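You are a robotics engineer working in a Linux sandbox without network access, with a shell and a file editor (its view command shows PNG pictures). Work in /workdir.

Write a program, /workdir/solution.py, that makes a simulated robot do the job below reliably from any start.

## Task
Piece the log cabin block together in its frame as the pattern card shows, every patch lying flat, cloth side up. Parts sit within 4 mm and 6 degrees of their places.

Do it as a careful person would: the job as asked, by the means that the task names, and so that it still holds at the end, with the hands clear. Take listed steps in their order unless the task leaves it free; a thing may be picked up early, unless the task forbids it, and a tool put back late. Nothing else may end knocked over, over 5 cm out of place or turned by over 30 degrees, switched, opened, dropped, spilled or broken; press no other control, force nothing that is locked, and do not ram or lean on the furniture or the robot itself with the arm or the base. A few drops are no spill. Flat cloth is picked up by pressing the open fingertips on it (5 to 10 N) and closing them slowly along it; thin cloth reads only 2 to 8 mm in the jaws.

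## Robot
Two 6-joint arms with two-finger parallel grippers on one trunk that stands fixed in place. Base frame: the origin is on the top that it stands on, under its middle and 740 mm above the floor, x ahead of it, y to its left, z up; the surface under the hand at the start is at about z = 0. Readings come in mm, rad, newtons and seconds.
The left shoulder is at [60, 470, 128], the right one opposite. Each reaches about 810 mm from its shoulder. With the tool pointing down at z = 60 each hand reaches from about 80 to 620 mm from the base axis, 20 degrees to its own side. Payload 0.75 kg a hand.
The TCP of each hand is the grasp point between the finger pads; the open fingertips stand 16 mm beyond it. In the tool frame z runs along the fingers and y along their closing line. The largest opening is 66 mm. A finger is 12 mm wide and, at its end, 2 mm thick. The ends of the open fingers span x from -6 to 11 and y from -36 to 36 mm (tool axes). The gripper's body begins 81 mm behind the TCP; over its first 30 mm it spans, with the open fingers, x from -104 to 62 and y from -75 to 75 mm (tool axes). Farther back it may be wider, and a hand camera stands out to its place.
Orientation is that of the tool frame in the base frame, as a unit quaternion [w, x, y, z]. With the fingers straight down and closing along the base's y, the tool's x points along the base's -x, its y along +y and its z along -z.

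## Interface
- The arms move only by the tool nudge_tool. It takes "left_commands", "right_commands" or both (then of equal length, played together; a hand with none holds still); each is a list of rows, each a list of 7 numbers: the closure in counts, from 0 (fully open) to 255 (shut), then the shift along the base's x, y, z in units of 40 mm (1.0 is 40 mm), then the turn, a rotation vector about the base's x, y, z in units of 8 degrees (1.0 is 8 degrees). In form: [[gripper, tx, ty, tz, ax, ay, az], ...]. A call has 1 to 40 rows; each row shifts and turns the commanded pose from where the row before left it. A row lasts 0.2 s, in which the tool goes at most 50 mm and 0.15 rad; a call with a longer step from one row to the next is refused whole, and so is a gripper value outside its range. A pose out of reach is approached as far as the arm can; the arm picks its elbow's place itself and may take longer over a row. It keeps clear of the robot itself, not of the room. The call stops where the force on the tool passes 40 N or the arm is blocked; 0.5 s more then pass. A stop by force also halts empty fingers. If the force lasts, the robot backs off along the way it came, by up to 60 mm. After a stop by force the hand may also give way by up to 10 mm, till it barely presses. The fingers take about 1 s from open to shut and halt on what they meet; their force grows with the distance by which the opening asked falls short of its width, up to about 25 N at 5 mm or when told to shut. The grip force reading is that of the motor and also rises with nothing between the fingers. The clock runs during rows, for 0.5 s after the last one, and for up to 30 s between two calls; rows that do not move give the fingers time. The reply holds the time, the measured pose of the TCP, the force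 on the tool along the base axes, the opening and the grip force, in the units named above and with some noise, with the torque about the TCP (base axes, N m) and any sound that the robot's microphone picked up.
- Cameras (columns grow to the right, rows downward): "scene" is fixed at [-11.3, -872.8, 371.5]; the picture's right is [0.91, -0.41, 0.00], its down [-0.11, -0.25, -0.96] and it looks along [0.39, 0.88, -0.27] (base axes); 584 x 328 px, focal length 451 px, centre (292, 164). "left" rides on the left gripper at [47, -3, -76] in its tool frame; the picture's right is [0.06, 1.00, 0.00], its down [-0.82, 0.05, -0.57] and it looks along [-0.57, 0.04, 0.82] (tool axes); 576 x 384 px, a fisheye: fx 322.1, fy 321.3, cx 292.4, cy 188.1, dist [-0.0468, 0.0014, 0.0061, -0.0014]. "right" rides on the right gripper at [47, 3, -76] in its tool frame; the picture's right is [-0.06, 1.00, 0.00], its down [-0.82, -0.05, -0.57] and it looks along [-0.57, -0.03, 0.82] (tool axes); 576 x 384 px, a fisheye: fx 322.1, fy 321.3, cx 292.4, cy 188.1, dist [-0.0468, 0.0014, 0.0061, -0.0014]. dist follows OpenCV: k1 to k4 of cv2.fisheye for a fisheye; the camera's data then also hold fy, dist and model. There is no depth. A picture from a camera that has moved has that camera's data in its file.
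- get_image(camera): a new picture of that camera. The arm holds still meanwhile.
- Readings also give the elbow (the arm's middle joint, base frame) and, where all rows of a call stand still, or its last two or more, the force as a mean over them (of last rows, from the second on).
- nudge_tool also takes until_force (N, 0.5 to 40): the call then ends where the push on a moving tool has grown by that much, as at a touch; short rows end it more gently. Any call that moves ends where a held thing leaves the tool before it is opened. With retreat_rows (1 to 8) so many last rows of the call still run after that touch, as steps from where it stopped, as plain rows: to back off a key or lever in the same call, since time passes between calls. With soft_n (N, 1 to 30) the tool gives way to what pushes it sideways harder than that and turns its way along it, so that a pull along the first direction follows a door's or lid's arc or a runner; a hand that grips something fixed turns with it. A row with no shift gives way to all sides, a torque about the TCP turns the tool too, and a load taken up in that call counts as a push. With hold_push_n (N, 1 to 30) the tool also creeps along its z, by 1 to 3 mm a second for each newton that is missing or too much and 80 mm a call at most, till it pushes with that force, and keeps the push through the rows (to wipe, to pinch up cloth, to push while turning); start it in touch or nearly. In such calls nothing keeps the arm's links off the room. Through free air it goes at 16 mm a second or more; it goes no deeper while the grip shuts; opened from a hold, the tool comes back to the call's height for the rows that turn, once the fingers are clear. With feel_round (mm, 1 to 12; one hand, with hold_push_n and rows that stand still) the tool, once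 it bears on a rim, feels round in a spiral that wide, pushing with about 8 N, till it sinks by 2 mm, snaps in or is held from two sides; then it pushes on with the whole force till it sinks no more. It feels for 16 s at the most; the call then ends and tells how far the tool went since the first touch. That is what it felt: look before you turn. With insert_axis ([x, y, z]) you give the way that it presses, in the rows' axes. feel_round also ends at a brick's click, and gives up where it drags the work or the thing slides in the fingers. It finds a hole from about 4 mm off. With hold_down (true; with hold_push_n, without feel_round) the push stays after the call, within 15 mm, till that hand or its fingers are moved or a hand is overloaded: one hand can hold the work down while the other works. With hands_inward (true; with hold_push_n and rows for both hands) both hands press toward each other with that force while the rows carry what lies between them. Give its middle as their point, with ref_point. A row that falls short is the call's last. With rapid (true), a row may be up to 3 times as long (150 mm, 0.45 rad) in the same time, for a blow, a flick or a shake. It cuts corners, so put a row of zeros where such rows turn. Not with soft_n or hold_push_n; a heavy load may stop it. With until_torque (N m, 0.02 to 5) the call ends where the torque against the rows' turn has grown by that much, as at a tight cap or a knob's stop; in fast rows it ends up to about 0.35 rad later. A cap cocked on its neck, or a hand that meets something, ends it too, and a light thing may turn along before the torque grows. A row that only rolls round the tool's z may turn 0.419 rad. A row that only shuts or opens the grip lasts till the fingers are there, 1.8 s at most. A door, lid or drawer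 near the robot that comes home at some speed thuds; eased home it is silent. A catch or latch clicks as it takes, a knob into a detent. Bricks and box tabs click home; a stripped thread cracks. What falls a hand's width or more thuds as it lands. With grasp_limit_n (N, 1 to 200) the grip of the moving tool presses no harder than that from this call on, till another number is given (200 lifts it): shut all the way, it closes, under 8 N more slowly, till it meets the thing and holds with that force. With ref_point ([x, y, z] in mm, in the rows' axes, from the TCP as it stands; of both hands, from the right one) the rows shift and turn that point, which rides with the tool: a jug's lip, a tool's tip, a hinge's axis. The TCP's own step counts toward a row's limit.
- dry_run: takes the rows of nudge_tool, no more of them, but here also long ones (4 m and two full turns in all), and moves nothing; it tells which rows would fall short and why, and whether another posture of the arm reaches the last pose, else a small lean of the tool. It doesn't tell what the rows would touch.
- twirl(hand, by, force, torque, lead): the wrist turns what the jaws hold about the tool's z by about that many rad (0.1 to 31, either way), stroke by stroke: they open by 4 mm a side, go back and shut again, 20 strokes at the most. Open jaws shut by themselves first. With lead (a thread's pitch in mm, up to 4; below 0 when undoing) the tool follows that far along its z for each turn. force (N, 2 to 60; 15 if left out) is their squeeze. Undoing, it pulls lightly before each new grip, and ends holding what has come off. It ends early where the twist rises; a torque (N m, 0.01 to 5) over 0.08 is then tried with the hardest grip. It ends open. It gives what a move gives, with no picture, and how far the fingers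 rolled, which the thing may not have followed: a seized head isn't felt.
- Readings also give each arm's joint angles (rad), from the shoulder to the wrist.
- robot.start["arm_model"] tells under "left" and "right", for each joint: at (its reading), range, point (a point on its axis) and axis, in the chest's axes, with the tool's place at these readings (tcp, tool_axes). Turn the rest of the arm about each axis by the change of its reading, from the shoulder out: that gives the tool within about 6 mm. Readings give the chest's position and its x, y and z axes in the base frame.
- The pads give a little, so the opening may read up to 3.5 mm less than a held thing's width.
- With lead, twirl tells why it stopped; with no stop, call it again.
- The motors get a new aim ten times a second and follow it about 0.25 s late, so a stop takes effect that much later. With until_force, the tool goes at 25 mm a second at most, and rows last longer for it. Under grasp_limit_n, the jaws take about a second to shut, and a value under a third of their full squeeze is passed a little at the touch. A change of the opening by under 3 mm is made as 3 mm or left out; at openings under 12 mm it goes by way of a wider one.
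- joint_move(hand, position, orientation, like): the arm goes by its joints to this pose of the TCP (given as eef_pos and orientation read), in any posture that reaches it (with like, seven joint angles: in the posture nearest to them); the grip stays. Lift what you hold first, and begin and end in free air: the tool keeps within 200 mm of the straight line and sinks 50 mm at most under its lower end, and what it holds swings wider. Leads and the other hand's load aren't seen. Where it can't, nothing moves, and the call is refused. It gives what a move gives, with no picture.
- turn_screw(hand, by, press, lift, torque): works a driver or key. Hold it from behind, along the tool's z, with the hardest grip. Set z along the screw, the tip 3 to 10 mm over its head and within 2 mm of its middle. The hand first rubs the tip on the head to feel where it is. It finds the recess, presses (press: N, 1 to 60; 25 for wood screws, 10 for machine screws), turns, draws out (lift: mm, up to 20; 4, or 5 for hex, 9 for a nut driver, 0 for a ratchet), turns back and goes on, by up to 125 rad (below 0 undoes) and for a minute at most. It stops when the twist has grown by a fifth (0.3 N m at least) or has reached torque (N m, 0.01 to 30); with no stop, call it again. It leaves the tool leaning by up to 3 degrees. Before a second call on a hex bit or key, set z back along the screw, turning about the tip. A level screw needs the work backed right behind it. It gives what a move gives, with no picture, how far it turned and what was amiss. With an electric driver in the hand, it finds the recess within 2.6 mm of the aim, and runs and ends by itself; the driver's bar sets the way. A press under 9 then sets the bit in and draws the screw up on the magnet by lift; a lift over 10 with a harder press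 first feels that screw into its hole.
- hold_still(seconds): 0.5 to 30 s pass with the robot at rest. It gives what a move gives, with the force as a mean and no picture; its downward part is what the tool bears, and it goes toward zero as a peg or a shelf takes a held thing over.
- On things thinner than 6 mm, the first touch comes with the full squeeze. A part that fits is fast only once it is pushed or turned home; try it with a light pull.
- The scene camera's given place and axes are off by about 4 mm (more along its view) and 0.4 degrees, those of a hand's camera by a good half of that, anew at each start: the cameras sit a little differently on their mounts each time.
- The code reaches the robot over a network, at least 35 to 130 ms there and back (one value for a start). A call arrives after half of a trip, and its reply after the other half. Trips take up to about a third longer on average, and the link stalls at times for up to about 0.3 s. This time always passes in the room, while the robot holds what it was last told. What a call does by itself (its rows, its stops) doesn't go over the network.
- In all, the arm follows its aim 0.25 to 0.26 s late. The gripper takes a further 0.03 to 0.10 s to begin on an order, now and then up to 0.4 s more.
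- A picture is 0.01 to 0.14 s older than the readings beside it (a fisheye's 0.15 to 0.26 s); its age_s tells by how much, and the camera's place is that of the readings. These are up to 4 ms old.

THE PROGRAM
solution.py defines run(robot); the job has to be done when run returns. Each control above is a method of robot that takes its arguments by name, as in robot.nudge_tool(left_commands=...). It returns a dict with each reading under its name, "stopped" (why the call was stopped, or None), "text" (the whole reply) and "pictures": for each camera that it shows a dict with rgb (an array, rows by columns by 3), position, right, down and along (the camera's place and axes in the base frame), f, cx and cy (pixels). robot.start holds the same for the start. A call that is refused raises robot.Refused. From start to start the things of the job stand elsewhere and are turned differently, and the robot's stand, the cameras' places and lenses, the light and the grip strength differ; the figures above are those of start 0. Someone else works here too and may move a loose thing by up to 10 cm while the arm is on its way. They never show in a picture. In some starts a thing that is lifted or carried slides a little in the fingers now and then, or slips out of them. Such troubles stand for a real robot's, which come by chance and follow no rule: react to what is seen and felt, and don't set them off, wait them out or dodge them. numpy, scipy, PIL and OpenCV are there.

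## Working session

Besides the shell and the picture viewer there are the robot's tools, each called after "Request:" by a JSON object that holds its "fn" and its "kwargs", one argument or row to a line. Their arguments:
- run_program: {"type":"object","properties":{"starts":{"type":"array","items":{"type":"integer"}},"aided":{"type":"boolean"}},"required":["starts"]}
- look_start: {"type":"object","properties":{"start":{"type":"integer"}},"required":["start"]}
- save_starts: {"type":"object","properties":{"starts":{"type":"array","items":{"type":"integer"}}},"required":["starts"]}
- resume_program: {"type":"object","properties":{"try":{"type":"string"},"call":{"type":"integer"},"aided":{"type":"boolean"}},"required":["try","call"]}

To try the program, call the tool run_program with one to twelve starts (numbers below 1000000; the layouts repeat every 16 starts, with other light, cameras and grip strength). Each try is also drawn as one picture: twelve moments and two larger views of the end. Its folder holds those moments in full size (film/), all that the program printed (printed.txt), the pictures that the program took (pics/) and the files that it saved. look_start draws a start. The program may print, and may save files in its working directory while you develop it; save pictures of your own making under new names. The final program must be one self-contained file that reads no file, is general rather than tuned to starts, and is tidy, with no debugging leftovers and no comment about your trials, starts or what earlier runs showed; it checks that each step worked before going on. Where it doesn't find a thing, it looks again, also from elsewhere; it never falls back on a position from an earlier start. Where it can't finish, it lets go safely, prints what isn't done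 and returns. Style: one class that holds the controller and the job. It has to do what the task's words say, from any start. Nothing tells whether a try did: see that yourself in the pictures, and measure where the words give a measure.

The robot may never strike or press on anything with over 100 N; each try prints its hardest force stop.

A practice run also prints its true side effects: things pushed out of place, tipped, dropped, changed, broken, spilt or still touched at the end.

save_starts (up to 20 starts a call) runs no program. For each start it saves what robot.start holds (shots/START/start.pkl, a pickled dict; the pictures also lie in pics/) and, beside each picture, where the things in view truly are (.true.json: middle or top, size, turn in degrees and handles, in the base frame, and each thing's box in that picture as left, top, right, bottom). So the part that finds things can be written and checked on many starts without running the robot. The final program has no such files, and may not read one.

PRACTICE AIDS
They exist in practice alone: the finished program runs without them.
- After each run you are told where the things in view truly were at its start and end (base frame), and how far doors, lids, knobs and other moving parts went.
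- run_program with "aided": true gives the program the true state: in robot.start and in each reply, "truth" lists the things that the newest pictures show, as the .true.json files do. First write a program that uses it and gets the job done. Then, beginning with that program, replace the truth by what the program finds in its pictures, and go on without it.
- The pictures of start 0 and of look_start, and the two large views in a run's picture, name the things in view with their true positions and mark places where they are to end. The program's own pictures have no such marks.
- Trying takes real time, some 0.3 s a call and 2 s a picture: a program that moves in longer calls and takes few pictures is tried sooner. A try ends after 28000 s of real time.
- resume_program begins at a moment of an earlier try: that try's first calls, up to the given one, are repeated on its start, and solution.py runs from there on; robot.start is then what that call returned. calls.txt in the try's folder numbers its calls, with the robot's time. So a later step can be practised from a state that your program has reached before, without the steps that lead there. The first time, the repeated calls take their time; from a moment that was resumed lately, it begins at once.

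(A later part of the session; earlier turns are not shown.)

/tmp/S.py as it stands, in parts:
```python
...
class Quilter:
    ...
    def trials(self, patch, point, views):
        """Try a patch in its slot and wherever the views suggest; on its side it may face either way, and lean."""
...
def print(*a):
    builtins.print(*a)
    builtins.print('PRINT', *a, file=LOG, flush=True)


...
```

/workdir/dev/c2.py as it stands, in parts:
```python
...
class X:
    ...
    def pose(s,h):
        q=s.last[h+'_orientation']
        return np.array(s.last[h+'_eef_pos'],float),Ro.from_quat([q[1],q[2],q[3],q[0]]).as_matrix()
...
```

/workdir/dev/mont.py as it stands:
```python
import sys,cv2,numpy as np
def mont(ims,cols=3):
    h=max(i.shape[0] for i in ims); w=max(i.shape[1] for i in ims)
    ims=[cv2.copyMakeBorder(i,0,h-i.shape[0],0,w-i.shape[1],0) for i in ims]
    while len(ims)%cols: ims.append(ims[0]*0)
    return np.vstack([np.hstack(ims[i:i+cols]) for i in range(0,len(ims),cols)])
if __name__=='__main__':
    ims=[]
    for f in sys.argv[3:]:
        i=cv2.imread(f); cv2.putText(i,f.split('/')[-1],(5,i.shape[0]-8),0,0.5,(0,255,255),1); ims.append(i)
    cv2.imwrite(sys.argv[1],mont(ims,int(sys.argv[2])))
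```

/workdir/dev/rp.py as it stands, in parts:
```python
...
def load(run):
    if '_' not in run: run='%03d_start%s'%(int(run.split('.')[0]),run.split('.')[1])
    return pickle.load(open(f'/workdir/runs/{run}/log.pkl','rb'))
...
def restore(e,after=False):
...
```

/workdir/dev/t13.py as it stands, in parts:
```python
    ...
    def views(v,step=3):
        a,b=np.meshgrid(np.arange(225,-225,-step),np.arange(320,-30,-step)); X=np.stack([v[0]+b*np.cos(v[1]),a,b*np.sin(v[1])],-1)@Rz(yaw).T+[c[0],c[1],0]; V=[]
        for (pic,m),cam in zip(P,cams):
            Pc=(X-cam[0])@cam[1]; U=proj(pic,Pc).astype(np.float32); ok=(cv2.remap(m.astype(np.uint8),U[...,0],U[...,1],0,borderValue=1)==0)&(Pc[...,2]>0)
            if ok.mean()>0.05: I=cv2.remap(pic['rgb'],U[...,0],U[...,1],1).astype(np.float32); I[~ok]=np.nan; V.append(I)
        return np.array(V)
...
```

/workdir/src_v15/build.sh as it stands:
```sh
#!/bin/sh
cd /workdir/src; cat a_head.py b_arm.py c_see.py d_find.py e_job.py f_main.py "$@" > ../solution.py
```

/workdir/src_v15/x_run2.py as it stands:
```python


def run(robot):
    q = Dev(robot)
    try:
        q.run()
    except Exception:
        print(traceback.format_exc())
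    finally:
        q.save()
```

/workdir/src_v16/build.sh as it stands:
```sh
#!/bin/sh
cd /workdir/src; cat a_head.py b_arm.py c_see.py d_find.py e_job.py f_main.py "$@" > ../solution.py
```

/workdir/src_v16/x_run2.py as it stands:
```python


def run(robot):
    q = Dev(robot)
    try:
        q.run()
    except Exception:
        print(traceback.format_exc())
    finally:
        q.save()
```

```bash
cd /workdir/dev; cat > id1.py <<'E'
"""replay recorded beige searches: id1.py part runs..."""
import os; os.environ['OMP_NUM_THREADS']='1'; os.environ['OPENBLAS_NUM_THREADS']='1'
from rp import *
cv2.setNumThreads(1)
runs=sorted(sum((glob.glob('/workdir/runs/%s_start*'%r) for r in sys.argv[2:]),[]))[int(sys.argv[1])::2]
for r in runs:
    run=r.split('/')[-1]
    for n,name,point in pickle.load(open(r+'/idents.pkl','rb')):
        if name!='beige': continue
        es=[e for e in load(run) if e['n']>n][:3]; t=es[-1]['truth'].get(name)
        if not t: continue
        res=[]
        q,_=restore(es[-1]); views=[]
        for e in es:
            q2,v=restore(e); v.arm=[a for a in q.arms if a.name==v.arm.name][0]; views.append(v)
        p=q.P[name]; p.pose=None
        true=np.array(t['centre'])+q.frame.pose[0]-np.r_[es[-1]['truth']['block']['centre'][:2],0]
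        T=[]
        for x in q.trials(p,point,views):
            T.append((x.cost,np.linalg.norm(x.pose[0]-true),x.up))
            if x.up=='cloth' and x.cost<0.15: break
        good=[x for x in T if x[1]<10]; bad=[x for x in T if x[1]>=10]
        f=lambda L:'%.2f %3.0f %-5s'%min(L) if L else '--'
        print(run,n,'dist %3.0f tilt %2d'%(np.hypot(*(true-point)[:2]),t['tilt']),'| good',f(good),'| bad',f(bad),'' if good and (not bad or min(good)<min(bad)) and min(good)[0]<.45 else '<<<',flush=True)
E
time (python3 id1.py 0 029 030 034 035 038 >/tmp/i0 & python3 id1.py 1 029 030 034 035 038 > /tmp/i1; wait); sort /tmp/i0 /tmp/i1
```

```text
029_start38 194 dist   2 tilt  0 | good 0.01   1 cloth | bad 1.04 295 cloth 
029_start38 45 dist   2 tilt  0 | good -0.01   2 cloth | bad 1.09 318 cloth 
029_start39 45 dist   4 tilt  0 | good -0.01   3 cloth | bad 1.00 348 cloth 
029_start41 45 dist   1 tilt  0 | good -0.00   2 cloth | bad 0.84 310 cloth 
029_start43 45 dist   2 tilt  0 | good 0.03   2 cloth | bad 1.02 362 cloth 
029_start45 45 dist   1 tilt  0 | good 0.01   1 cloth | bad 1.00 367 cloth 
030_start48 43 dist   3 tilt  0 | good 0.11   3 cloth | bad 0.59  15 cloth 
030_start49 172 dist  86 tilt  0 | good 0.00   1 cloth | bad 0.93 276 cloth 
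030_start49 43 dist   5 tilt  0 | good 0.07   2 cloth | bad 1.21 358 cloth 
030_start50 45 dist   2 tilt  0 | good 0.02   1 cloth | bad 1.00 374 cloth 
030_start52 43 dist   6 tilt  0 | good -0.01   2 cloth | bad 1.00 392 cloth 
030_start53 45 dist   3 tilt  0 | good 0.00   4 cloth | bad 1.17 399 cloth 
030_start54 45 dist   2 tilt  0 | good -0.01   2 cloth | bad 0.94 318 cloth 
030_start57 45 dist  13 tilt  0 | good 0.07   5 cloth | bad 1.19 308 cloth 
030_start58 43 dist   1 tilt  0 | good 0.05   2 cloth | bad 1.35 337 cloth 
030_start59 45 dist   1 tilt  0 | good 0.07   2 cloth | bad 1.00 361 cloth 
034_start69 45 dist   4 tilt  0 | good -0.01   3 cloth | bad 1.09 403 cloth 
034_start73 45 dist   7 tilt  0 | good -0.01   2 cloth | bad 1.07 310 cloth 
034_start75 137 dist  94 tilt  0 | good -0.03   2 cloth | bad 1.11 298 cloth 
034_start75 45 dist   2 tilt  0 | good 0.02   2 cloth | bad 1.01 361 cloth 
034_start77 45 dist   0 tilt  0 | good 0.05   2 cloth | bad 1.00 367 cloth 
034_start78 43 dist   1 tilt  0 | good 0.10   2 cloth | bad 0.55  12 side  
034_start80 43 dist   4 tilt  0 | good 0.10   3 cloth | bad 0.58  10 cloth 
035_start82 43 dist   1 tilt  0 | good 0.06   2 cloth | bad 1.00 374 cloth 
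035_start84 43 dist   5 tilt  0 | good 0.02   1 cloth | bad 1.00 392 cloth 
035_start85 45 dist   3 tilt  0 | good -0.01   2 cloth | bad 1.13 400 cloth 
035_start86 161 dist  94 tilt  0 | good 0.04   2 cloth | bad 1.07 330 cloth 
035_start87 45 dist   3 tilt  0 | good -0.00   4 cloth | bad 1.00 348 cloth 
035_start89 45 dist   4 tilt  0 | good -0.00   2 cloth | bad 0.84 309 cloth 
035_start91 45 dist   1 tilt  0 | good 0.00   2 cloth | bad 0.96 358 cloth 
035_start93 45 dist   0 tilt  0 | good 0.01   2 cloth | bad 1.00 367 cloth 
038_start100 43 dist   5 tilt  0 | good 0.03   1 cloth | bad 1.00 392 cloth 
038_start101 45 dist   3 tilt  0 | good 0.12   6 cloth | bad 1.15 402 cloth 
038_start102 45 dist   1 tilt  0 | good 0.02   2 cloth | bad 1.00 318 cloth 
038_start103 45 dist   1 tilt  0 | good -0.01   2 cloth | bad 1.00 347 cloth 
038_start105 45 dist   2 tilt  0 | good -0.01   2 cloth | bad 1.08 308 cloth 
038_start94 43 dist   4 tilt  0 | good 0.10   2 cloth | bad 0.58  11 side  
038_start96 43 dist   3 tilt  0 | good 0.06   3 cloth | bad 0.58 214 cloth 
038_start97 161 dist  67 tilt 10 | good 0.02   2 cloth | bad 0.88  67 cloth 
038_start97 176 dist  80 tilt 10 | good -- | bad 0.57 149 side  <<<
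038_start97 190 dist  59 tilt 10 | good 0.32   9 cloth | bad 0.55  80 wood  
038_start97 205 dist  82 tilt 10 | good 0.32   5 cloth | bad 0.56  64 side  
038_start97 278 dist  54 tilt  9 | good -- | bad 0.50  69 cloth <<<
038_start97 294 dist  56 tilt  9 | good -- | bad 0.53  65 cloth <<<
038_start97 312 dist 142 tilt  9 | good -- | bad 0.52 153 side  <<<
038_start97 330 dist 141 tilt  9 | good -- | bad 0.55 139 side  <<<
038_start97 355 dist  54 tilt  9 | good 0.27  10 cloth | bad 0.28  11 cloth 
038_start97 43 dist  16 tilt  0 | good 0.07   1 cloth | bad 0.80 358 cloth 
038_start98 45 dist   2 tilt  0 | good -0.01   2 cloth | bad 1.00 374 cloth 
real	5m44.688s
user	7m39.777s
sys	0m4.379s
```

```bash
cd /workdir; awk 'length>120' src/[a-g]_*.py; cp -r src src_v17; cd src; ./build.sh x_dev1.py x_run2.py
```

```text
(no output)
```

Request:
{"fn": "run_program", "kwargs": {
  "starts": [97,106,107,108,109,110,111,112,113,114,115,116],
  "aided": true
}}

```text
start 97: the program ran to its end; ended at 74 s after 27 calls; force stops 0; side effects: none; picture: runs/039_start97/film.png
truly, at the start (base frame, mm): red patch square middle [397.0, 136.0, 9.0], turned -163.0 degrees; cream patch square middle [248.0, -490.0, 9.0], turned 178.0 degrees; yellow patch strip middle [477.0, 89.0, 9.0], turned -42.0 degrees; green patch strip middle [329.0, -507.0, 9.0], turned -2.0 degrees; teal patch strip middle [449.0, -271.0, 9.0], turned 76.0 degrees; pink patch strip middle [384.0, 367.0, 9.0], turned 5.0 degrees; white patch strip middle [298.0, -247.0, 9.0], turned -3.0 degrees; blue patch strip middle [240.0, 196.0, 9.0], turned 133.0 degrees; purple patch strip middle [213.0, 335.0, 9.0], turned -29.0 degrees; orange patch strip middle [511.0, -489.0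, 9.0], turned -105.0 degrees; beige patch strip middle [430.0, 249.0, 9.0], turned -14.0 degrees; brown patch strip middle [276.0, -348.0, 9.0], turned -14.0 degrees; black patch strip middle [261.0, 63.0, 9.0], turned -3.0 degrees; block frame middle [360.0, -95.0, 9.0], turned -90.0 degrees; peg board middle [335.0, 830.0, 12.0], turned -90.0 degrees
truly, at the end (base frame, mm): red patch square middle [397.0, 136.0, 9.0], turned -163.0 degrees; cream patch square middle [248.0, -490.0, 9.0], turned 178.0 degrees; yellow patch strip middle [477.0, 89.0, 9.0], turned -42.0 degrees; green patch strip middle [329.0, -507.0, 9.0], turned -2.0 degrees; teal patch strip middle [449.0, -271.0, 9.0], turned 76.0 degrees; pink patch strip middle [384.0, 367.0, 9.0], turned 5.0 degrees; white patch strip middle [298.0, -247.0, 9.0], turned -3.0 degrees; blue patch strip middle [240.0, 196.0, 9.0], turned 133.0 degrees; purple patch strip middle [213.0, 335.0, 9.0], turned -29.0 degrees; orange patch strip middle [511.0, -489.0, 9.0], turned -105.0 degrees; beige patch strip middle [430.0, 249.0, 9.0], turned -14.0 degrees; brown patch strip middle [276.0, -348.0, 9.0], turned -14.0 degrees; black patch strip middle [261.0, 63.0, 9.0], turned -3.0 degrees; peg board middle [335.0, 830.0, 12.0], turned -90.0 degrees
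Not in place: red, cream, yellow, green, teal, pink, white, blue, purple, orange, beige, brown, black
Traceback (most recent call last):
  File "solution.py", line 1996, in run
    q.run()
    ~~~~~^^
  File "solution.py", line 1801, in run
    self.survey()
    ~~~~~~~~~~~^^
  File "solution.py", line 1780, in survey
    self.scan(station)
    ~~~~~~~~~^^^^^^^^^
  File "solution.py", line 1170, in scan
    for patch, (cost, pose) in zip(missing, self.sight_patches(view, missing, THICK)):
                                            ~~~~~~~~~~~~~~~~~~^^^^^^^^^^^^^^^^^^^^^^
  File "solution.py", line 1940, in sight_patches
    best = super().sight_patches(view, patches, height, *a)
  File "solution.py", line 1042, in sight_patches
    spots = sample(cv2.dilate(view.spots, np.ones((9, 9))), project(view.lens, self.camera(view), places[seen]))
  File "solution.py", line 291, in sample
    values = cv2.remap(image, at[..., 0], at[..., 1], cv2.INTER_LINEAR, **options)
cv2.error: OpenCV(4.12.0) /io/opencv/modules/imgproc/src/imgwarp.cpp:1713: error: (-215:Assertion failed) dst.cols < SHRT_MAX && dst.rows < SHRT_MAX && src.cols < SHRT_MAX && src.rows < SHRT_MAX in function 'remap'

start 106: the program ran to its end; ended at 77 s after 27 calls; force stops 0; side effects: none; picture: runs/039_start106/film.png
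truly, at the start (base frame, mm): red patch square middle [136.0, 260.0, 9.0], turned -38.0 degrees; cream patch square middle [396.0, -290.0, 9.0], turned 103.0 degrees; yellow patch strip middle [248.0, 275.0, 9.0], turned 155.0 degrees; green patch strip middle [325.0, -409.0, 9.0], turned -14.0 degrees; teal patch strip middle [462.0, -322.0, 9.0], turned 81.0 degrees; pink patch strip middle [334.0, 494.0, 9.0], turned -166.0 degrees; white patch strip middle [330.0, -190.0, 9.0], turned -4.0 degrees; blue patch strip middle [412.0, 202.0, 9.0], turned 46.0 degrees; purple patch strip middle [217.0, 400.0, 9.0], turned -40.0 degrees; orange patch strip middle [230.0, -306.0, 9.0], turned 0.0 degrees; beige patch strip middle [383.0, 328.0, 9.0], turned 175.0 degrees; brown patch strip middle [253.0, -245.0, 9.0], turned 0.0 degrees; black patch strip middle [199.0, 188.0, 9.0], turned 177.0 degrees; block frame middle [310.0, 5.0, 9.0], turned -90.0 degrees; pattern card middle [621.0, -24.0, 133.0], turned -85.0 degrees
truly, at the end (base frame, mm): red patch square middle [136.0, 260.0, 9.0], turned -38.0 degrees; cream patch square middle [396.0, -290.0, 9.0], turned 103.0 degrees; yellow patch strip middle [248.0, 275.0, 9.0], turned 155.0 degrees; green patch strip middle [325.0, -409.0, 9.0], turned -14.0 degrees; teal patch strip middle [462.0, -322.0, 9.0], turned 81.0 degrees; pink patch strip middle [334.0, 494.0, 9.0], turned -166.0 degrees; white patch strip middle [330.0, -190.0, 9.0], turned -4.0 degrees; blue patch strip middle [412.0, 202.0, 9.0], turned 46.0 degrees; purple patch strip middle [217.0, 400.0, 9.0], turned -40.0 degrees; orange patch strip middle [230.0, -306.0, 9.0], turned 0.0 degrees; beige patch strip middle [383.0, 328.0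, 9.0], turned 175.0 degrees; brown patch strip middle [253.0, -245.0, 9.0], turned 0.0 degrees; black patch strip middle [199.0, 188.0, 9.0], turned 177.0 degrees
Not in place: red, cream, yellow, green, teal, pink, white, blue, purple, orange, beige, brown, black
Traceback (most recent call last):
  File "solution.py", line 1996, in run
    q.run()
    ~~~~~^^
  File "solution.py", line 1801, in run
    self.survey()
    ~~~~~~~~~~~^^
  File "solution.py", line 1780, in survey
    self.scan(station)
    ~~~~~~~~~^^^^^^^^^
  File "solution.py", line 1170, in scan
    for patch, (cost, pose) in zip(missing, self.sight_patches(view, missing, THICK)):
                                            ~~~~~~~~~~~~~~~~~~^^^^^^^^^^^^^^^^^^^^^^
  File "solution.py", line 1940, in sight_patches
    best = super().sight_patches(view, patches, height, *a)
  File "solution.py", line 1042, in sight_patches
    spots = sample(cv2.dilate(view.spots, np.ones((9, 9))), project(view.lens, self.camera(view), places[seen]))
  File "solution.py", line 291, in sample
    values = cv2.remap(image, at[..., 0], at[..., 1], cv2.INTER_LINEAR, **options)
cv2.error: OpenCV(4.12.0) /io/opencv/modules/imgproc/src/imgwarp.cpp:1713: error: (-215:Assertion failed) dst.cols < SHRT_MAX && dst.rows < SHRT_MAX && src.cols < SHRT_MAX && src.rows < SHRT_MAX in function 'remap'

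start 107: the program ran to its end; ended at 71 s after 27 calls; force stops 0; side effects: none; picture: runs/039_start107/film.png
truly, at the start (base frame, mm): red patch square middle [438.0, 290.0, 9.0], turned -129.0 degrees; cream patch square middle [208.0, -292.0, 9.0], turned 173.0 degrees; yellow patch strip middle [486.0, 203.0, 9.0], turned 82.0 degrees; green patch strip middle [313.0, -413.0, 9.0], turned -22.0 degrees; teal patch strip middle [412.0, -224.0, 9.0], turned 27.0 degrees; pink patch strip middle [516.0, 356.0, 9.0], turned -18.0 degrees; white patch strip middle [264.0, -244.0, 9.0], turned 5.0 degrees; blue patch strip middle [155.0, 291.0, 9.0], turned -173.0 degrees; purple patch strip middle [224.0, 436.0, 9.0], turned 43.0 degrees; orange patch strip middle [512.0, -409.0, 9.0], turned -102.0 degrees; beige patch strip middle [199.0, 206.0, 9.0], turned 170.0 degrees; brown patch strip middle [435.0, -356.0, 9.0], turned -98.0 degrees; black patch strip middle [359.0, 137.0, 9.0], turned 4.0 degrees; block frame middle [360.0, -45.0, 9.0], turned -90.0 degrees; pattern card middle [655.0, 58.0, 133.0], turned -88.0 degrees
truly, at the end (base frame, mm): red patch square middle [438.0, 290.0, 9.0], turned -129.0 degrees; cream patch square middle [208.0, -292.0, 9.0], turned 173.0 degrees; yellow patch strip middle [486.0, 203.0, 9.0], turned 82.0 degrees; green patch strip middle [313.0, -413.0, 9.0], turned -22.0 degrees; teal patch strip middle [412.0, -224.0, 9.0], turned 27.0 degrees; pink patch strip middle [516.0, 356.0, 9.0], turned -18.0 degrees; white patch strip middle [264.0, -244.0, 9.0], turned 5.0 degrees; blue patch strip middle [155.0, 291.0, 9.0], turned -173.0 degrees; purple patch strip middle [224.0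, 436.0, 9.0], turned 43.0 degrees; orange patch strip middle [512.0, -409.0, 9.0], turned -102.0 degrees; beige patch strip middle [199.0, 206.0, 9.0], turned 170.0 degrees; brown patch strip middle [435.0, -356.0, 9.0], turned -98.0 degrees; black patch strip middle [359.0, 137.0, 9.0], turned 4.0 degrees
Not in place: red, cream, yellow, green, teal, pink, white, blue, purple, orange, beige, brown, black
Traceback (most recent call last):
  File "solution.py", line 1996, in run
    q.run()
    ~~~~~^^
  File "solution.py", line 1801, in run
    self.survey()
    ~~~~~~~~~~~^^
  File "solution.py", line 1780, in survey
    self.scan(station)
    ~~~~~~~~~^^^^^^^^^
  File "solution.py", line 1170, in scan
    for patch, (cost, pose) in zip(missing, self.sight_patches(view, missing, THICK)):
                                            ~~~~~~~~~~~~~~~~~~^^^^^^^^^^^^^^^^^^^^^^
  File "solution.py", line 1940, in sight_patches
    best = super().sight_patches(view, patches, height, *a)
  File "solution.py", line 1042, in sight_patches
    spots = sample(cv2.dilate(view.spots, np.ones((9, 9))), project(view.lens, self.camera(view), places[seen]))
  File "solution.py", line 291, in sample
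    values = cv2.remap(image, at[..., 0], at[..., 1], cv2.INTER_LINEAR, **options)
cv2.error: OpenCV(4.12.0) /io/opencv/modules/imgproc/src/imgwarp.cpp:1713: error: (-215:Assertion failed) dst.cols < SHRT_MAX && dst.rows < SHRT_MAX && src.cols < SHRT_MAX && src.rows < SHRT_MAX in function 'remap'

start 108: the program ran to its end; ended at 72 s after 27 calls; force stops 0; side effects: none; picture: runs/039_start108/film.png
truly, at the start (base frame, mm): red patch square middle [431.0, 232.0, 9.0], turned -166.0 degrees; cream patch square middle [413.0, -336.0, 9.0], turned 140.0 degrees; yellow patch strip middle [242.0, 431.0, 9.0], turned 153.0 degrees; green patch strip middle [291.0, -296.0, 9.0], turned -147.0 degrees; teal patch strip middle [487.0, -238.0, 9.0], turned 26.0 degrees; pink patch strip middle [198.0, 270.0, 9.0], turned -114.0 degrees; white patch strip middle [210.0, -342.0, 9.0], turned -72.0 degrees; blue patch strip middle [348.0, 324.0, 9.0], turned -84.0 degrees; purple patch strip middle [391.0, 430.0, 9.0], turned -13.0 degrees; orange patch strip middle [341.0, -165.0, 9.0], turned -166.0 degrees; beige patch strip middle [614.0, 402.0, 9.0], turned -60.0 degrees; brown patch strip middle [282.0, -236.0, 9.0], turned -3.0 degrees; black patch strip middle [328.0, 162.0, 9.0], turned -6.0 degrees; block frame middle [360.0, 5.0, 9.0], turned -90.0 degrees; pattern card middle [634.0, 59.0, 133.0], turned -97.0 degrees
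truly, at the end (base frame, mm): red patch square middle [431.0, 232.0, 9.0], turned -166.0 degrees; cream patch square middle [413.0, -336.0, 9.0], turned 140.0 degrees; yellow patch strip middle [242.0, 431.0, 9.0], turned 153.0 degrees; green patch strip middle [291.0, -296.0, 9.0], turned -147.0 degrees; teal patch strip middle [487.0, -238.0, 9.0], turned 26.0 degrees; pink patch strip middle [198.0, 270.0, 9.0], turned -114.0 degrees; white patch strip middle [210.0, -342.0, 9.0], turned -72.0 degrees; blue patch strip middle [348.0, 324.0, 9.0], turned -84.0 degrees; purple patch strip middle [391.0, 430.0, 9.0], turned -13.0 degrees; orange patch strip middle [341.0, -165.0, 9.0], turned -166.0 degrees; beige patch strip middle [614.0, 402.0, 9.0], turned -60.0 degrees; brown patch strip middle [282.0, -236.0, 9.0], turned -3.0 degrees; black patch strip middle [328.0, 162.0, 9.0], turned -6.0 degrees
Not in place: red, cream, yellow, green, teal, pink, white, blue, purple, orange, beige, brown, black
Traceback (most recent call last):
  File "solution.py", line 1996, in run
    q.run()
    ~~~~~^^
  File "solution.py", line 1801, in run
    self.survey()
    ~~~~~~~~~~~^^
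  File "solution.py", line 1780, in survey
    self.scan(station)
    ~~~~~~~~~^^^^^^^^^
  File "solution.py", line 1170, in scan
    for patch, (cost, pose) in zip(missing, self.sight_patches(view, missing, THICK)):
                                            ~~~~~~~~~~~~~~~~~~^^^^^^^^^^^^^^^^^^^^^^
  File "solution.py", line 1940, in sight_patches
    best = super().sight_patches(view, patches, height, *a)
  File "solution.py", line 1042, in sight_patches
    spots = sample(cv2.dilate(view.spots, np.ones((9, 9))), project(view.lens, self.camera(view), places[seen]))
  File "solution.py", line 291, in sample
    values = cv2.remap(image, at[..., 0], at[..., 1], cv2.INTER_LINEAR, **options)
cv2.error: OpenCV(4.12.0) /io/opencv/modules/imgproc/src/imgwarp.cpp:1713: error: (-215:Assertion failed) dst.cols < SHRT_MAX && dst.rows < SHRT_MAX && src.cols < SHRT_MAX && src.rows < SHRT_MAX in function 'remap'

start 109: the program ran to its end; ended at 71 s after 27 calls; force stops 0; side effects: none; picture: runs/039_start109/film.png
truly, at the start (base frame, mm): red patch square middle [494.0, 416.0, 9.0], turned 77.0 degrees; cream patch square middle [478.0, -344.0, 9.0], turned -155.0 degrees; yellow patch strip middle [635.0, 364.0, 9.0], turned -143.0 degrees; green patch strip middle [589.0, -212.0, 9.0], turned -90.0 degrees; teal patch strip middle [484.0, -221.0, 9.0], turned 16.0 degrees; pink patch strip middle [338.0, 426.0, 9.0], turned -17.0 degrees; white patch strip middle [426.0, -144.0, 9.0], turned 177.0 degrees; blue patch strip middle [225.0, 471.0, 9.0], turned -106.0 degrees; purple patch strip middle [436.0, 292.0, 9.0], turned 44.0 degrees; orange patch strip middle [284.0, -323.0, 9.0], turned -29.0 degrees; beige patch strip middle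 [262.0, 309.0, 9.0], turned -145.0 degrees; brown patch strip middle [155.0, -150.0, 9.0], turned 177.0 degrees; black patch strip middle [240.0, 172.0, 9.0], turned 172.0 degrees; block frame middle [360.0, 5.0, 9.0], turned -90.0 degrees; pattern card middle [612.0, 80.0, 133.0], turned -89.0 degrees
truly, at the end (base frame, mm): red patch square middle [494.0, 416.0, 9.0], turned 77.0 degrees; cream patch square middle [478.0, -344.0, 9.0], turned -155.0 degrees; yellow patch strip middle [635.0, 364.0, 9.0], turned -143.0 degrees; green patch strip middle [589.0, -212.0, 9.0], turned -90.0 degrees; teal patch strip middle [484.0, -221.0, 9.0], turned 16.0 degrees; pink patch strip middle [338.0, 426.0, 9.0], turned -17.0 degrees; white patch strip middle [426.0, -144.0, 9.0], turned 177.0 degrees; blue patch strip middle [225.0, 471.0, 9.0], turned -106.0 degrees; purple patch strip middle [436.0, 292.0, 9.0], turned 44.0 degrees; orange patch strip middle [284.0, -323.0, 9.0], turned -29.0 degrees; beige patch strip middle [262.0, 309.0, 9.0], turned -145.0 degrees; brown patch strip middle [155.0, -150.0, 9.0], turned 177.0 degrees; black patch strip middle [240.0, 172.0, 9.0], turned 172.0 degrees
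Not in place: red, cream, yellow, green, teal, pink, white, blue, purple, orange, beige, brown, black
Traceback (most recent call last):
  File "solution.py", line 1996, in run
    q.run()
    ~~~~~^^
  File "solution.py", line 1801, in run
    self.survey()
    ~~~~~~~~~~~^^
  File "solution.py", line 1780, in survey
    self.scan(station)
    ~~~~~~~~~^^^^^^^^^
  File "solution.py", line 1170, in scan
    for patch, (cost, pose) in zip(missing, self.sight_patches(view, missing, THICK)):
                                            ~~~~~~~~~~~~~~~~~~^^^^^^^^^^^^^^^^^^^^^^
  File "solution.py", line 1940, in sight_patches
    best = super().sight_patches(view, patches, height, *a)
  File "solution.py", line 1042, in sight_patches
    spots = sample(cv2.dilate(view.spots, np.ones((9, 9))), project(view.lens, self.camera(view), places[seen]))
  File "solution.py", line 291, in sample
    values = cv2.remap(image, at[..., 0], at[..., 1], cv2.INTER_LINEAR, **options)
cv2.error: OpenCV(4.12.0) /io/opencv/modules/imgproc/src/imgwarp.cpp:1713: error: (-215:Assertion failed) dst.cols < SHRT_MAX && dst.rows < SHRT_MAX && src.cols < SHRT_MAX && src.rows < SHRT_MAX in function 'remap'

start 110: the program ran to its end; ended at 70 s after 27 calls; force stops 0; side effects: none; picture: runs/039_start110/film.png
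truly, at the start (base frame, mm): red patch square middle [319.0, 252.0, 9.0], turned 90.0 degrees; cream patch square middle [414.0, -275.0, 9.0], turned -62.0 degrees; yellow patch strip middle [405.0, 419.0, 9.0], turned -98.0 degrees; green patch strip middle [418.0, -195.0, 9.0], turned 60.0 degrees; teal patch strip middle [247.0, -408.0, 9.0], turned -165.0 degrees; pink patch strip middle [465.0, 179.0, 9.0], turned -156.0 degrees; white patch strip middle [189.0, 22.0, 9.0], turned -70.0 degrees; blue patch strip middle [277.0, 451.0, 9.0], turned -155.0 degrees; purple patch strip middle [481.0, 317.0, 9.0], turned -173.0 degrees; orange patch strip middle [518.0, -411.0, 9.0], turned 177.0 degrees; beige patch strip middle [196.0, 293.0, 9.0], turned -45.0 degrees; brown patch strip middle [146.0, -148.0, 9.0], turned -30.0 degrees; black patch strip middle [229.0, 173.0, 9.0], turned -2.0 degrees; block frame middle [360.0, 5.0, 9.0], turned -90.0 degrees; pattern card middle [663.0, 18.0, 133.0], turned -89.0 degrees
truly, at the end (base frame, mm): red patch square middle [319.0, 252.0, 9.0], turned 90.0 degrees; cream patch square middle [414.0, -275.0, 9.0], turned -62.0 degrees; yellow patch strip middle [405.0, 419.0, 9.0], turned -98.0 degrees; green patch strip middle [418.0, -195.0, 9.0], turned 60.0 degrees; teal patch strip middle [247.0, -408.0, 9.0], turned -165.0 degrees; pink patch strip middle [465.0, 179.0, 9.0], turned -156.0 degrees; white patch strip middle [189.0, 22.0, 9.0], turned -70.0 degrees; blue patch strip middle [277.0, 451.0, 9.0], turned -155.0 degrees; purple patch strip middle [481.0, 317.0, 9.0], turned -173.0 degrees; orange patch strip middle [518.0, -411.0, 9.0], turned 177.0 degrees; beige patch strip middle [196.0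, 293.0, 9.0], turned -45.0 degrees; brown patch strip middle [146.0, -148.0, 9.0], turned -30.0 degrees; black patch strip middle [229.0, 173.0, 9.0], turned -2.0 degrees
Not in place: red, cream, yellow, green, teal, pink, white, blue, purple, orange, beige, brown, black
Traceback (most recent call last):
  File "solution.py", line 1996, in run
    q.run()
    ~~~~~^^
  File "solution.py", line 1801, in run
    self.survey()
    ~~~~~~~~~~~^^
  File "solution.py", line 1780, in survey
    self.scan(station)
    ~~~~~~~~~^^^^^^^^^
  File "solution.py", line 1170, in scan
    for patch, (cost, pose) in zip(missing, self.sight_patches(view, missing, THICK)):
                                            ~~~~~~~~~~~~~~~~~~^^^^^^^^^^^^^^^^^^^^^^
  File "solution.py", line 1940, in sight_patches
    best = super().sight_patches(view, patches, height, *a)
  File "solution.py", line 1042, in sight_patches
    spots = sample(cv2.dilate(view.spots, np.ones((9, 9))), project(view.lens, self.camera(view), places[seen]))
  File "solution.py", line 291, in sample
    values = cv2.remap(image, at[..., 0], at[..., 1], cv2.INTER_LINEAR, **options)
cv2.error: OpenCV(4.12.0) /io/opencv/modules/imgproc/src/imgwarp.cpp:1713: error: (-215:Assertion failed) dst.cols < SHRT_MAX && dst.rows < SHRT_MAX && src.cols < SHRT_MAX && src.rows < SHRT_MAX in function 'remap'

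start 111: the program ran to its end; ended at 67 s after 25 calls; force stops 0; side effects: none; picture: runs/039_start111/film.png
truly, at the start (base frame, mm): red patch square middle [447.0, 376.0, 9.0], turned -75.0 degrees; cream patch square middle [534.0, -354.0, 9.0], turned -141.0 degrees; yellow patch strip middle [534.0, 251.0, 9.0], turned -63.0 degrees; green patch strip middle [475.0, -355.0, 9.0], turned 65.0 degrees; teal patch strip middle [209.0, -366.0, 9.0], turned -86.0 degrees; pink patch strip middle [544.0, 373.0, 9.0], turned 165.0 degrees; white patch strip middle [243.0, -162.0, 9.0], turned -17.0 degrees; blue patch strip middle [158.0, 30.0, 9.0], turned -78.0 degrees; purple patch strip middle [190.0, 420.0, 9.0], turned 76.0 degrees; orange patch strip middle [380.0, -339.0, 9.0], turned 82.0 degrees; beige patch strip middle [325.0, 284.0, 9.0], turned 26.0 degrees; brown patch strip middle [314.0, -227.0, 9.0], turned -2.0 degrees; black patch strip middle [261.0, 187.0, 9.0], turned -175.0 degrees; block frame middle [360.0, 5.0, 9.0], turned -90.0 degrees; pattern card middle [686.0, 10.0, 133.0], turned -92.0 degrees
truly, at the end (base frame, mm): red patch square middle [447.0, 376.0, 9.0], turned -75.0 degrees; cream patch square middle [534.0, -354.0, 9.0], turned -141.0 degrees; yellow patch strip middle [534.0, 251.0, 9.0], turned -63.0 degrees; green patch strip middle [475.0, -355.0, 9.0], turned 65.0 degrees; teal patch strip middle [209.0, -366.0, 9.0], turned -86.0 degrees; pink patch strip middle [544.0, 373.0, 9.0], turned 165.0 degrees; white patch strip middle [243.0, -162.0, 9.0], turned -17.0 degrees; blue patch strip middle [158.0, 30.0, 9.0], turned -78.0 degrees; purple patch strip middle [190.0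, 420.0, 9.0], turned 76.0 degrees; orange patch strip middle [380.0, -339.0, 9.0], turned 82.0 degrees; beige patch strip middle [325.0, 284.0, 9.0], turned 26.0 degrees; brown patch strip middle [314.0, -227.0, 9.0], turned -2.0 degrees; black patch strip middle [261.0, 187.0, 9.0], turned -175.0 degrees
Not in place: red, cream, yellow, green, teal, pink, white, blue, purple, orange, beige, brown, black
Traceback (most recent call last):
  File "solution.py", line 1996, in run
    q.run()
    ~~~~~^^
  File "solution.py", line 1801, in run
    self.survey()
    ~~~~~~~~~~~^^
  File "solution.py", line 1780, in survey
    self.scan(station)
    ~~~~~~~~~^^^^^^^^^
  File "solution.py", line 1170, in scan
    for patch, (cost, pose) in zip(missing, self.sight_patches(view, missing, THICK)):
                                            ~~~~~~~~~~~~~~~~~~^^^^^^^^^^^^^^^^^^^^^^
  File "solution.py", line 1940, in sight_patches
    best = super().sight_patches(view, patches, height, *a)
  File "solution.py", line 1042, in sight_patches
    spots = sample(cv2.dilate(view.spots, np.ones((9, 9))), project(view.lens, self.camera(view), places[seen]))
  File "solution.py", line 291, in sample
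    values = cv2.remap(image, at[..., 0], at[..., 1], cv2.INTER_LINEAR, **options)
cv2.error: OpenCV(4.12.0) /io/opencv/modules/imgproc/src/imgwarp.cpp:1713: error: (-215:Assertion failed) dst.cols < SHRT_MAX && dst.rows < SHRT_MAX && src.cols < SHRT_MAX && src.rows < SHRT_MAX in function 'remap'

start 112: the program ran to its end; ended at 69 s after 27 calls; force stops 0; side effects: none; picture: runs/039_start112/film.png
truly, at the start (base frame, mm): red patch square middle [516.0, -73.0, 9.0], turned -160.0 degrees; cream patch square middle [390.0, -148.0, 9.0], turned 84.0 degrees; yellow patch strip middle [220.0, 389.0, 9.0], turned 78.0 degrees; green patch strip middle [499.0, -381.0, 9.0], turned -113.0 degrees; teal patch strip middle [531.0, -273.0, 9.0], turned -98.0 degrees; pink patch strip middle [525.0, 365.0, 9.0], turned -39.0 degrees; white patch strip middle [439.0, -254.0, 9.0], turned 38.0 degrees; blue patch strip middle [372.0, 520.0, 9.0], turned -153.0 degrees; purple patch strip middle [531.0, 208.0, 9.0], turned 91.0 degrees; orange patch strip middle [256.0, -180.0, 9.0], turned -30.0 degrees; beige patch strip middle [363.0, 319.0, 9.0], turned -30.0 degrees; brown patch strip middle [269.0, -359.0, 9.0], turned 177.0 degrees; black patch strip middle [261.0, 176.0, 9.0], turned 2.0 degrees; block frame middle [360.0, 5.0, 9.0], turned -90.0 degrees; pattern card middle [676.0, 16.0, 133.0], turned -90.0 degrees
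truly, at the end (base frame, mm): red patch square middle [516.0, -73.0, 9.0], turned -160.0 degrees; cream patch square middle [390.0, -148.0, 9.0], turned 84.0 degrees; yellow patch strip middle [220.0, 389.0, 9.0], turned 78.0 degrees; green patch strip middle [499.0, -381.0, 9.0], turned -113.0 degrees; teal patch strip middle [531.0, -273.0, 9.0], turned -98.0 degrees; pink patch strip middle [525.0, 365.0, 9.0], turned -39.0 degrees; white patch strip middle [439.0, -254.0, 9.0], turned 38.0 degrees; blue patch strip middle [372.0, 520.0, 9.0], turned -153.0 degrees; purple patch strip middle [531.0, 208.0, 9.0], turned 91.0 degrees; orange patch strip middle [256.0, -180.0, 9.0], turned -30.0 degrees; beige patch strip middle [363.0, 319.0, 9.0], turned -30.0 degrees; brown patch strip middle [269.0, -359.0, 9.0], turned 177.0 degrees; black patch strip middle [261.0, 176.0, 9.0], turned 2.0 degrees
Not in place: red, cream, yellow, green, teal, pink, white, blue, purple, orange, beige, brown, black
Traceback (most recent call last):
  File "solution.py", line 1996, in run
    q.run()
    ~~~~~^^
  File "solution.py", line 1801, in run
    self.survey()
    ~~~~~~~~~~~^^
  File "solution.py", line 1780, in survey
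    self.scan(station)
    ~~~~~~~~~^^^^^^^^^
  File "solution.py", line 1170, in scan
    for patch, (cost, pose) in zip(missing, self.sight_patches(view, missing, THICK)):
                                            ~~~~~~~~~~~~~~~~~~^^^^^^^^^^^^^^^^^^^^^^
  File "solution.py", line 1940, in sight_patches
    best = super().sight_patches(view, patches, height, *a)
  File "solution.py", line 1042, in sight_patches
    spots = sample(cv2.dilate(view.spots, np.ones((9, 9))), project(view.lens, self.camera(view), places[seen]))
  File "solution.py", line 291, in sample
    values = cv2.remap(image, at[..., 0], at[..., 1], cv2.INTER_LINEAR, **options)
cv2.error: OpenCV(4.12.0) /io/opencv/modules/imgproc/src/imgwarp.cpp:1713: error: (-215:Assertion failed) dst.cols < SHRT_MAX && dst.rows < SHRT_MAX && src.cols < SHRT_MAX && src.rows < SHRT_MAX in function 'remap'

start 113: the program ran to its end; ended at 73 s after 27 calls; force stops 0; side effects: none; picture: runs/039_start113/film.png
truly, at the start (base frame, mm): red patch square middle [397.0, 136.0, 9.0], turned -163.0 degrees; cream patch square middle [248.0, -490.0, 9.0], turned 178.0 degrees; yellow patch strip middle [477.0, 89.0, 9.0], turned -42.0 degrees; green patch strip middle [329.0, -507.0, 9.0], turned -2.0 degrees; teal patch strip middle [449.0, -271.0, 9.0], turned 76.0 degrees; pink patch strip middle [384.0, 367.0, 9.0], turned 5.0 degrees; white patch strip middle [298.0, -247.0, 9.0], turned -3.0 degrees; blue patch strip middle [240.0, 196.0, 9.0], turned 133.0 degrees; purple patch strip middle [213.0, 335.0, 9.0], turned -29.0 degrees; orange patch strip middle [511.0, -489.0, 9.0], turned -105.0 degrees; beige patch strip middle [430.0, 249.0, 9.0], turned -14.0 degrees; brown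 patch strip middle [276.0, -348.0, 9.0], turned -14.0 degrees; black patch strip middle [261.0, 63.0, 9.0], turned -3.0 degrees; block frame middle [360.0, -95.0, 9.0], turned -90.0 degrees
truly, at the end (base frame, mm): red patch square middle [397.0, 136.0, 9.0], turned -163.0 degrees; cream patch square middle [248.0, -490.0, 9.0], turned 178.0 degrees; yellow patch strip middle [477.0, 89.0, 9.0], turned -42.0 degrees; green patch strip middle [329.0, -507.0, 9.0], turned -2.0 degrees; teal patch strip middle [449.0, -271.0, 9.0], turned 76.0 degrees; pink patch strip middle [384.0, 367.0, 9.0], turned 5.0 degrees; white patch strip middle [298.0, -247.0, 9.0], turned -3.0 degrees; blue patch strip middle [240.0, 196.0, 9.0], turned 133.0 degrees; purple patch strip middle [213.0, 335.0, 9.0], turned -29.0 degrees; orange patch strip middle [511.0, -489.0, 9.0], turned -105.0 degrees; beige patch strip middle [430.0, 249.0, 9.0], turned -14.0 degrees; brown patch strip middle [276.0, -348.0, 9.0], turned -14.0 degrees; black patch strip middle [261.0, 63.0, 9.0], turned -3.0 degrees
Not in place: red, cream, yellow, green, teal, pink, white, blue, purple, orange, beige, brown, black
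Traceback (most recent call last):
  File "solution.py", line 1996, in run
    q.run()
    ~~~~~^^
  File "solution.py", line 1801, in run
    self.survey()
    ~~~~~~~~~~~^^
  File "solution.py", line 1780, in survey
    self.scan(station)
    ~~~~~~~~~^^^^^^^^^
  File "solution.py", line 1170, in scan
    for patch, (cost, pose) in zip(missing, self.sight_patches(view, missing, THICK)):
                                            ~~~~~~~~~~~~~~~~~~^^^^^^^^^^^^^^^^^^^^^^
  File "solution.py", line 1940, in sight_patches
    best = super().sight_patches(view, patches, height, *a)
  File "solution.py", line 1042, in sight_patches
    spots = sample(cv2.dilate(view.spots, np.ones((9, 9))), project(view.lens, self.camera(view), places[seen]))
  File "solution.py", line 291, in sample
    values = cv2.remap(image, at[..., 0], at[..., 1], cv2.INTER_LINEAR, **options)
cv2.error: OpenCV(4.12.0) /io/opencv/modules/imgproc/src/imgwarp.cpp:1713: error: (-215:Assertion failed) dst.cols < SHRT_MAX && dst.rows < SHRT_MAX && src.cols < SHRT_MAX && src.rows < SHRT_MAX in function 'remap'

start 114: the program ran to its end; ended at 66 s after 25 calls; force stops 0; side effects: none; picture: runs/039_start114/film.png
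truly, at the start (base frame, mm): red patch square middle [386.0, 418.0, 9.0], turned 39.0 degrees; cream patch square middle [299.0, -179.0, 9.0], turned 119.0 degrees; yellow patch strip middle [591.0, 325.0, 9.0], turned 85.0 degrees; green patch strip middle [517.0, -371.0, 9.0], turned 89.0 degrees; teal patch strip middle [460.0, -395.0, 9.0], turned 95.0 degrees; pink patch strip middle [423.0, 282.0, 9.0], turned 155.0 degrees; white patch strip middle [140.0, -99.0, 9.0], turned -81.0 degrees; blue patch strip middle [217.0, 229.0, 9.0], turned 12.0 degrees; purple patch strip middle [263.0, 397.0, 9.0], turned -137.0 degrees; orange patch strip middle [276.0, -322.0, 9.0], turned -103.0 degrees; beige patch strip middle [231.0, 299.0, 9.0], turned -4.0 degrees; brown patch strip middle [429.0, -260.0, 9.0], turned 170.0 degrees; black patch strip middle [394.0, 197.0, 9.0], turned 1.0 degrees; block frame middle [360.0, 5.0, 9.0], turned -90.0 degrees; pattern card middle [687.0, -35.0, 133.0], turned -96.0 degrees
truly, at the end (base frame, mm): red patch square middle [386.0, 418.0, 9.0], turned 39.0 degrees; cream patch square middle [299.0, -179.0, 9.0], turned 119.0 degrees; yellow patch strip middle [591.0, 325.0, 9.0], turned 85.0 degrees; green patch strip middle [517.0, -371.0, 9.0], turned 89.0 degrees; teal patch strip middle [460.0, -395.0, 9.0], turned 95.0 degrees; pink patch strip middle [423.0, 282.0, 9.0], turned 155.0 degrees; white patch strip middle [140.0, -99.0, 9.0], turned -81.0 degrees; blue patch strip middle [217.0, 229.0, 9.0], turned 12.0 degrees; purple patch strip middle [263.0, 397.0, 9.0], turned -137.0 degrees; orange patch strip middle [276.0, -322.0, 9.0], turned -103.0 degrees; beige patch strip middle [231.0, 299.0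, 9.0], turned -4.0 degrees; brown patch strip middle [429.0, -260.0, 9.0], turned 170.0 degrees; black patch strip middle [394.0, 197.0, 9.0], turned 1.0 degrees
Not in place: red, cream, yellow, green, teal, pink, white, blue, purple, orange, beige, brown, black
Traceback (most recent call last):
  File "solution.py", line 1996, in run
    q.run()
    ~~~~~^^
  File "solution.py", line 1801, in run
    self.survey()
    ~~~~~~~~~~~^^
  File "solution.py", line 1780, in survey
    self.scan(station)
    ~~~~~~~~~^^^^^^^^^
  File "solution.py", line 1170, in scan
    for patch, (cost, pose) in zip(missing, self.sight_patches(view, missing, THICK)):
                                            ~~~~~~~~~~~~~~~~~~^^^^^^^^^^^^^^^^^^^^^^
  File "solution.py", line 1940, in sight_patches
    best = super().sight_patches(view, patches, height, *a)
  File "solution.py", line 1042, in sight_patches
    spots = sample(cv2.dilate(view.spots, np.ones((9, 9))), project(view.lens, self.camera(view), places[seen]))
  File "solution.py", line 291, in sample
    values = cv2.remap(image, at[..., 0], at[..., 1], cv2.INTER_LINEAR, **options)
cv2.error: OpenCV(4.12.0) /io/opencv/modules/imgproc/src/imgwarp.cpp:1713: error: (-215:Assertion failed) dst.cols < SHRT_MAX && dst.rows < SHRT_MAX && src.cols < SHRT_MAX && src.rows < SHRT_MAX in function 'remap'

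start 115: the program ran to its end; ended at 72 s after 27 calls; force stops 0; side effects: none; picture: runs/039_start115/film.png
truly, at the start (base frame, mm): red patch square middle [494.0, 200.0, 9.0], turned 127.0 degrees; cream patch square middle [520.0, -125.0, 9.0], turned -100.0 degrees; yellow patch strip middle [474.0, 410.0, 9.0], turned -58.0 degrees; green patch strip middle [616.0, -313.0, 9.0], turned -59.0 degrees; teal patch strip middle [516.0, -241.0, 9.0], turned 92.0 degrees; pink patch strip middle [158.0, 53.0, 9.0], turned 84.0 degrees; white patch strip middle [114.0, -55.0, 9.0], turned -164.0 degrees; blue patch strip middle [150.0, 286.0, 9.0], turned 99.0 degrees; purple patch strip middle [313.0, 432.0, 9.0], turned -93.0 degrees; orange patch strip middle [334.0, -378.0, 9.0], turned 177.0 degrees; beige patch strip middle [438.0, 281.0, 9.0], turned 12.0 degrees; brown patch strip middle [396.0, -254.0, 9.0], turned -66.0 degrees; black patch strip middle [338.0, 191.0, 9.0], turned 2.0 degrees; block frame middle [360.0, 5.0, 9.0], turned -90.0 degrees; pattern card middle [655.0, -23.0, 133.0], turned -92.0 degrees
truly, at the end (base frame, mm): red patch square middle [494.0, 200.0, 9.0], turned 127.0 degrees; cream patch square middle [520.0, -125.0, 9.0], turned -100.0 degrees; yellow patch strip middle [474.0, 410.0, 9.0], turned -58.0 degrees; green patch strip middle [616.0, -313.0, 9.0], turned -59.0 degrees; teal patch strip middle [516.0, -241.0, 9.0], turned 92.0 degrees; pink patch strip middle [158.0, 53.0, 9.0], turned 84.0 degrees; white patch strip middle [114.0, -55.0, 9.0], turned -164.0 degrees; blue patch strip middle [150.0, 286.0, 9.0], turned 99.0 degrees; purple patch strip middle [313.0, 432.0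, 9.0], turned -93.0 degrees; orange patch strip middle [334.0, -378.0, 9.0], turned 177.0 degrees; beige patch strip middle [438.0, 281.0, 9.0], turned 12.0 degrees; brown patch strip middle [396.0, -254.0, 9.0], turned -66.0 degrees; black patch strip middle [338.0, 191.0, 9.0], turned 2.0 degrees
Not in place: red, cream, yellow, green, teal, pink, white, blue, purple, orange, beige, brown, black
Traceback (most recent call last):
  File "solution.py", line 1996, in run
    q.run()
    ~~~~~^^
  File "solution.py", line 1801, in run
    self.survey()
    ~~~~~~~~~~~^^
  File "solution.py", line 1780, in survey
    self.scan(station)
    ~~~~~~~~~^^^^^^^^^
  File "solution.py", line 1170, in scan
    for patch, (cost, pose) in zip(missing, self.sight_patches(view, missing, THICK)):
                                            ~~~~~~~~~~~~~~~~~~^^^^^^^^^^^^^^^^^^^^^^
  File "solution.py", line 1940, in sight_patches
    best = super().sight_patches(view, patches, height, *a)
  File "solution.py", line 1042, in sight_patches
    spots = sample(cv2.dilate(view.spots, np.ones((9, 9))), project(view.lens, self.camera(view), places[seen]))
  File "solution.py", line 291, in sample
    values = cv2.remap(image, at[..., 0], at[..., 1], cv2.INTER_LINEAR, **options)
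cv2.error: OpenCV(4.12.0) /io/opencv/modules/imgproc/src/imgwarp.cpp:1713: error: (-215:Assertion failed) dst.cols < SHRT_MAX && dst.rows < SHRT_MAX && src.cols < SHRT_MAX && src.rows < SHRT_MAX in function 'remap'

start 116: the program ran to its end; ended at 68 s after 25 calls; force stops 0; side effects: none; picture: runs/039_start116/film.png
truly, at the start (base frame, mm): red patch square middle [269.0, 434.0, 9.0], turned 37.0 degrees; cream patch square middle [467.0, -151.0, 9.0], turned -58.0 degrees; yellow patch strip middle [549.0, 300.0, 9.0], turned -172.0 degrees; green patch strip middle [520.0, -265.0, 9.0], turned -102.0 degrees; teal patch strip middle [369.0, -218.0, 9.0], turned 9.0 degrees; pink patch strip middle [412.0, 345.0, 9.0], turned 80.0 degrees; white patch strip middle [248.0, -190.0, 9.0], turned -19.0 degrees; blue patch strip middle [316.0, 311.0, 9.0], turned 113.0 degrees; purple patch strip middle [437.0, 494.0, 9.0], turned 63.0 degrees; orange patch strip middle [210.0, -348.0, 9.0], turned 122.0 degrees; beige patch strip middle [206.0, 302.0, 9.0], turned 64.0 degrees; brown patch strip middle [182.0, -34.0, 9.0], turned 72.0 degrees; black patch strip middle [417.0, 201.0, 9.0], turned 9.0 degrees; block frame middle [360.0, 5.0, 9.0], turned -90.0 degrees; pattern card middle [657.0, 14.0, 133.0], turned -90.0 degrees
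truly, at the end (base frame, mm): red patch square middle [269.0, 434.0, 9.0], turned 37.0 degrees; cream patch square middle [467.0, -151.0, 9.0], turned -58.0 degrees; yellow patch strip middle [549.0, 300.0, 9.0], turned -172.0 degrees; green patch strip middle [520.0, -265.0, 9.0], turned -102.0 degrees; teal patch strip middle [369.0, -218.0, 9.0], turned 9.0 degrees; pink patch strip middle [412.0, 345.0, 9.0], turned 80.0 degrees; white patch strip middle [248.0, -190.0, 9.0], turned -19.0 degrees; blue patch strip middle [316.0, 311.0, 9.0], turned 113.0 degrees; purple patch strip middle [437.0, 494.0, 9.0], turned 63.0 degrees; orange patch strip middle [210.0, -348.0, 9.0], turned 122.0 degrees; beige patch strip middle [206.0, 302.0, 9.0], turned 64.0 degrees; brown patch strip middle [182.0, -34.0, 9.0], turned 72.0 degrees; black patch strip middle [417.0, 201.0, 9.0], turned 9.0 degrees
Not in place: red, cream, yellow, green, teal, pink, white, blue, purple, orange, beige, brown, black
Traceback (most recent call last):
  File "solution.py", line 1996, in run
    q.run()
    ~~~~~^^
  File "solution.py", line 1801, in run
    self.survey()
    ~~~~~~~~~~~^^
  File "solution.py", line 1780, in survey
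    self.scan(station)
    ~~~~~~~~~^^^^^^^^^
  File "solution.py", line 1170, in scan
    for patch, (cost, pose) in zip(missing, self.sight_patches(view, missing, THICK)):
                                            ~~~~~~~~~~~~~~~~~~^^^^^^^^^^^^^^^^^^^^^^
  File "solution.py", line 1940, in sight_patches
    best = super().sight_patches(view, patches, height, *a)
  File "solution.py", line 1042, in sight_patches
    spots = sample(cv2.dilate(view.spots, np.ones((9, 9))), project(view.lens, self.camera(view), places[seen]))
  File "solution.py", line 291, in sample
    values = cv2.remap(image, at[..., 0], at[..., 1], cv2.INTER_LINEAR, **options)
cv2.error: OpenCV(4.12.0) /io/opencv/modules/imgproc/src/imgwarp.cpp:1713: error: (-215:Assertion failed) dst.cols < SHRT_MAX && dst.rows < SHRT_MAX && src.cols < SHRT_MAX && src.rows < SHRT_MAX in function 'remap'
```

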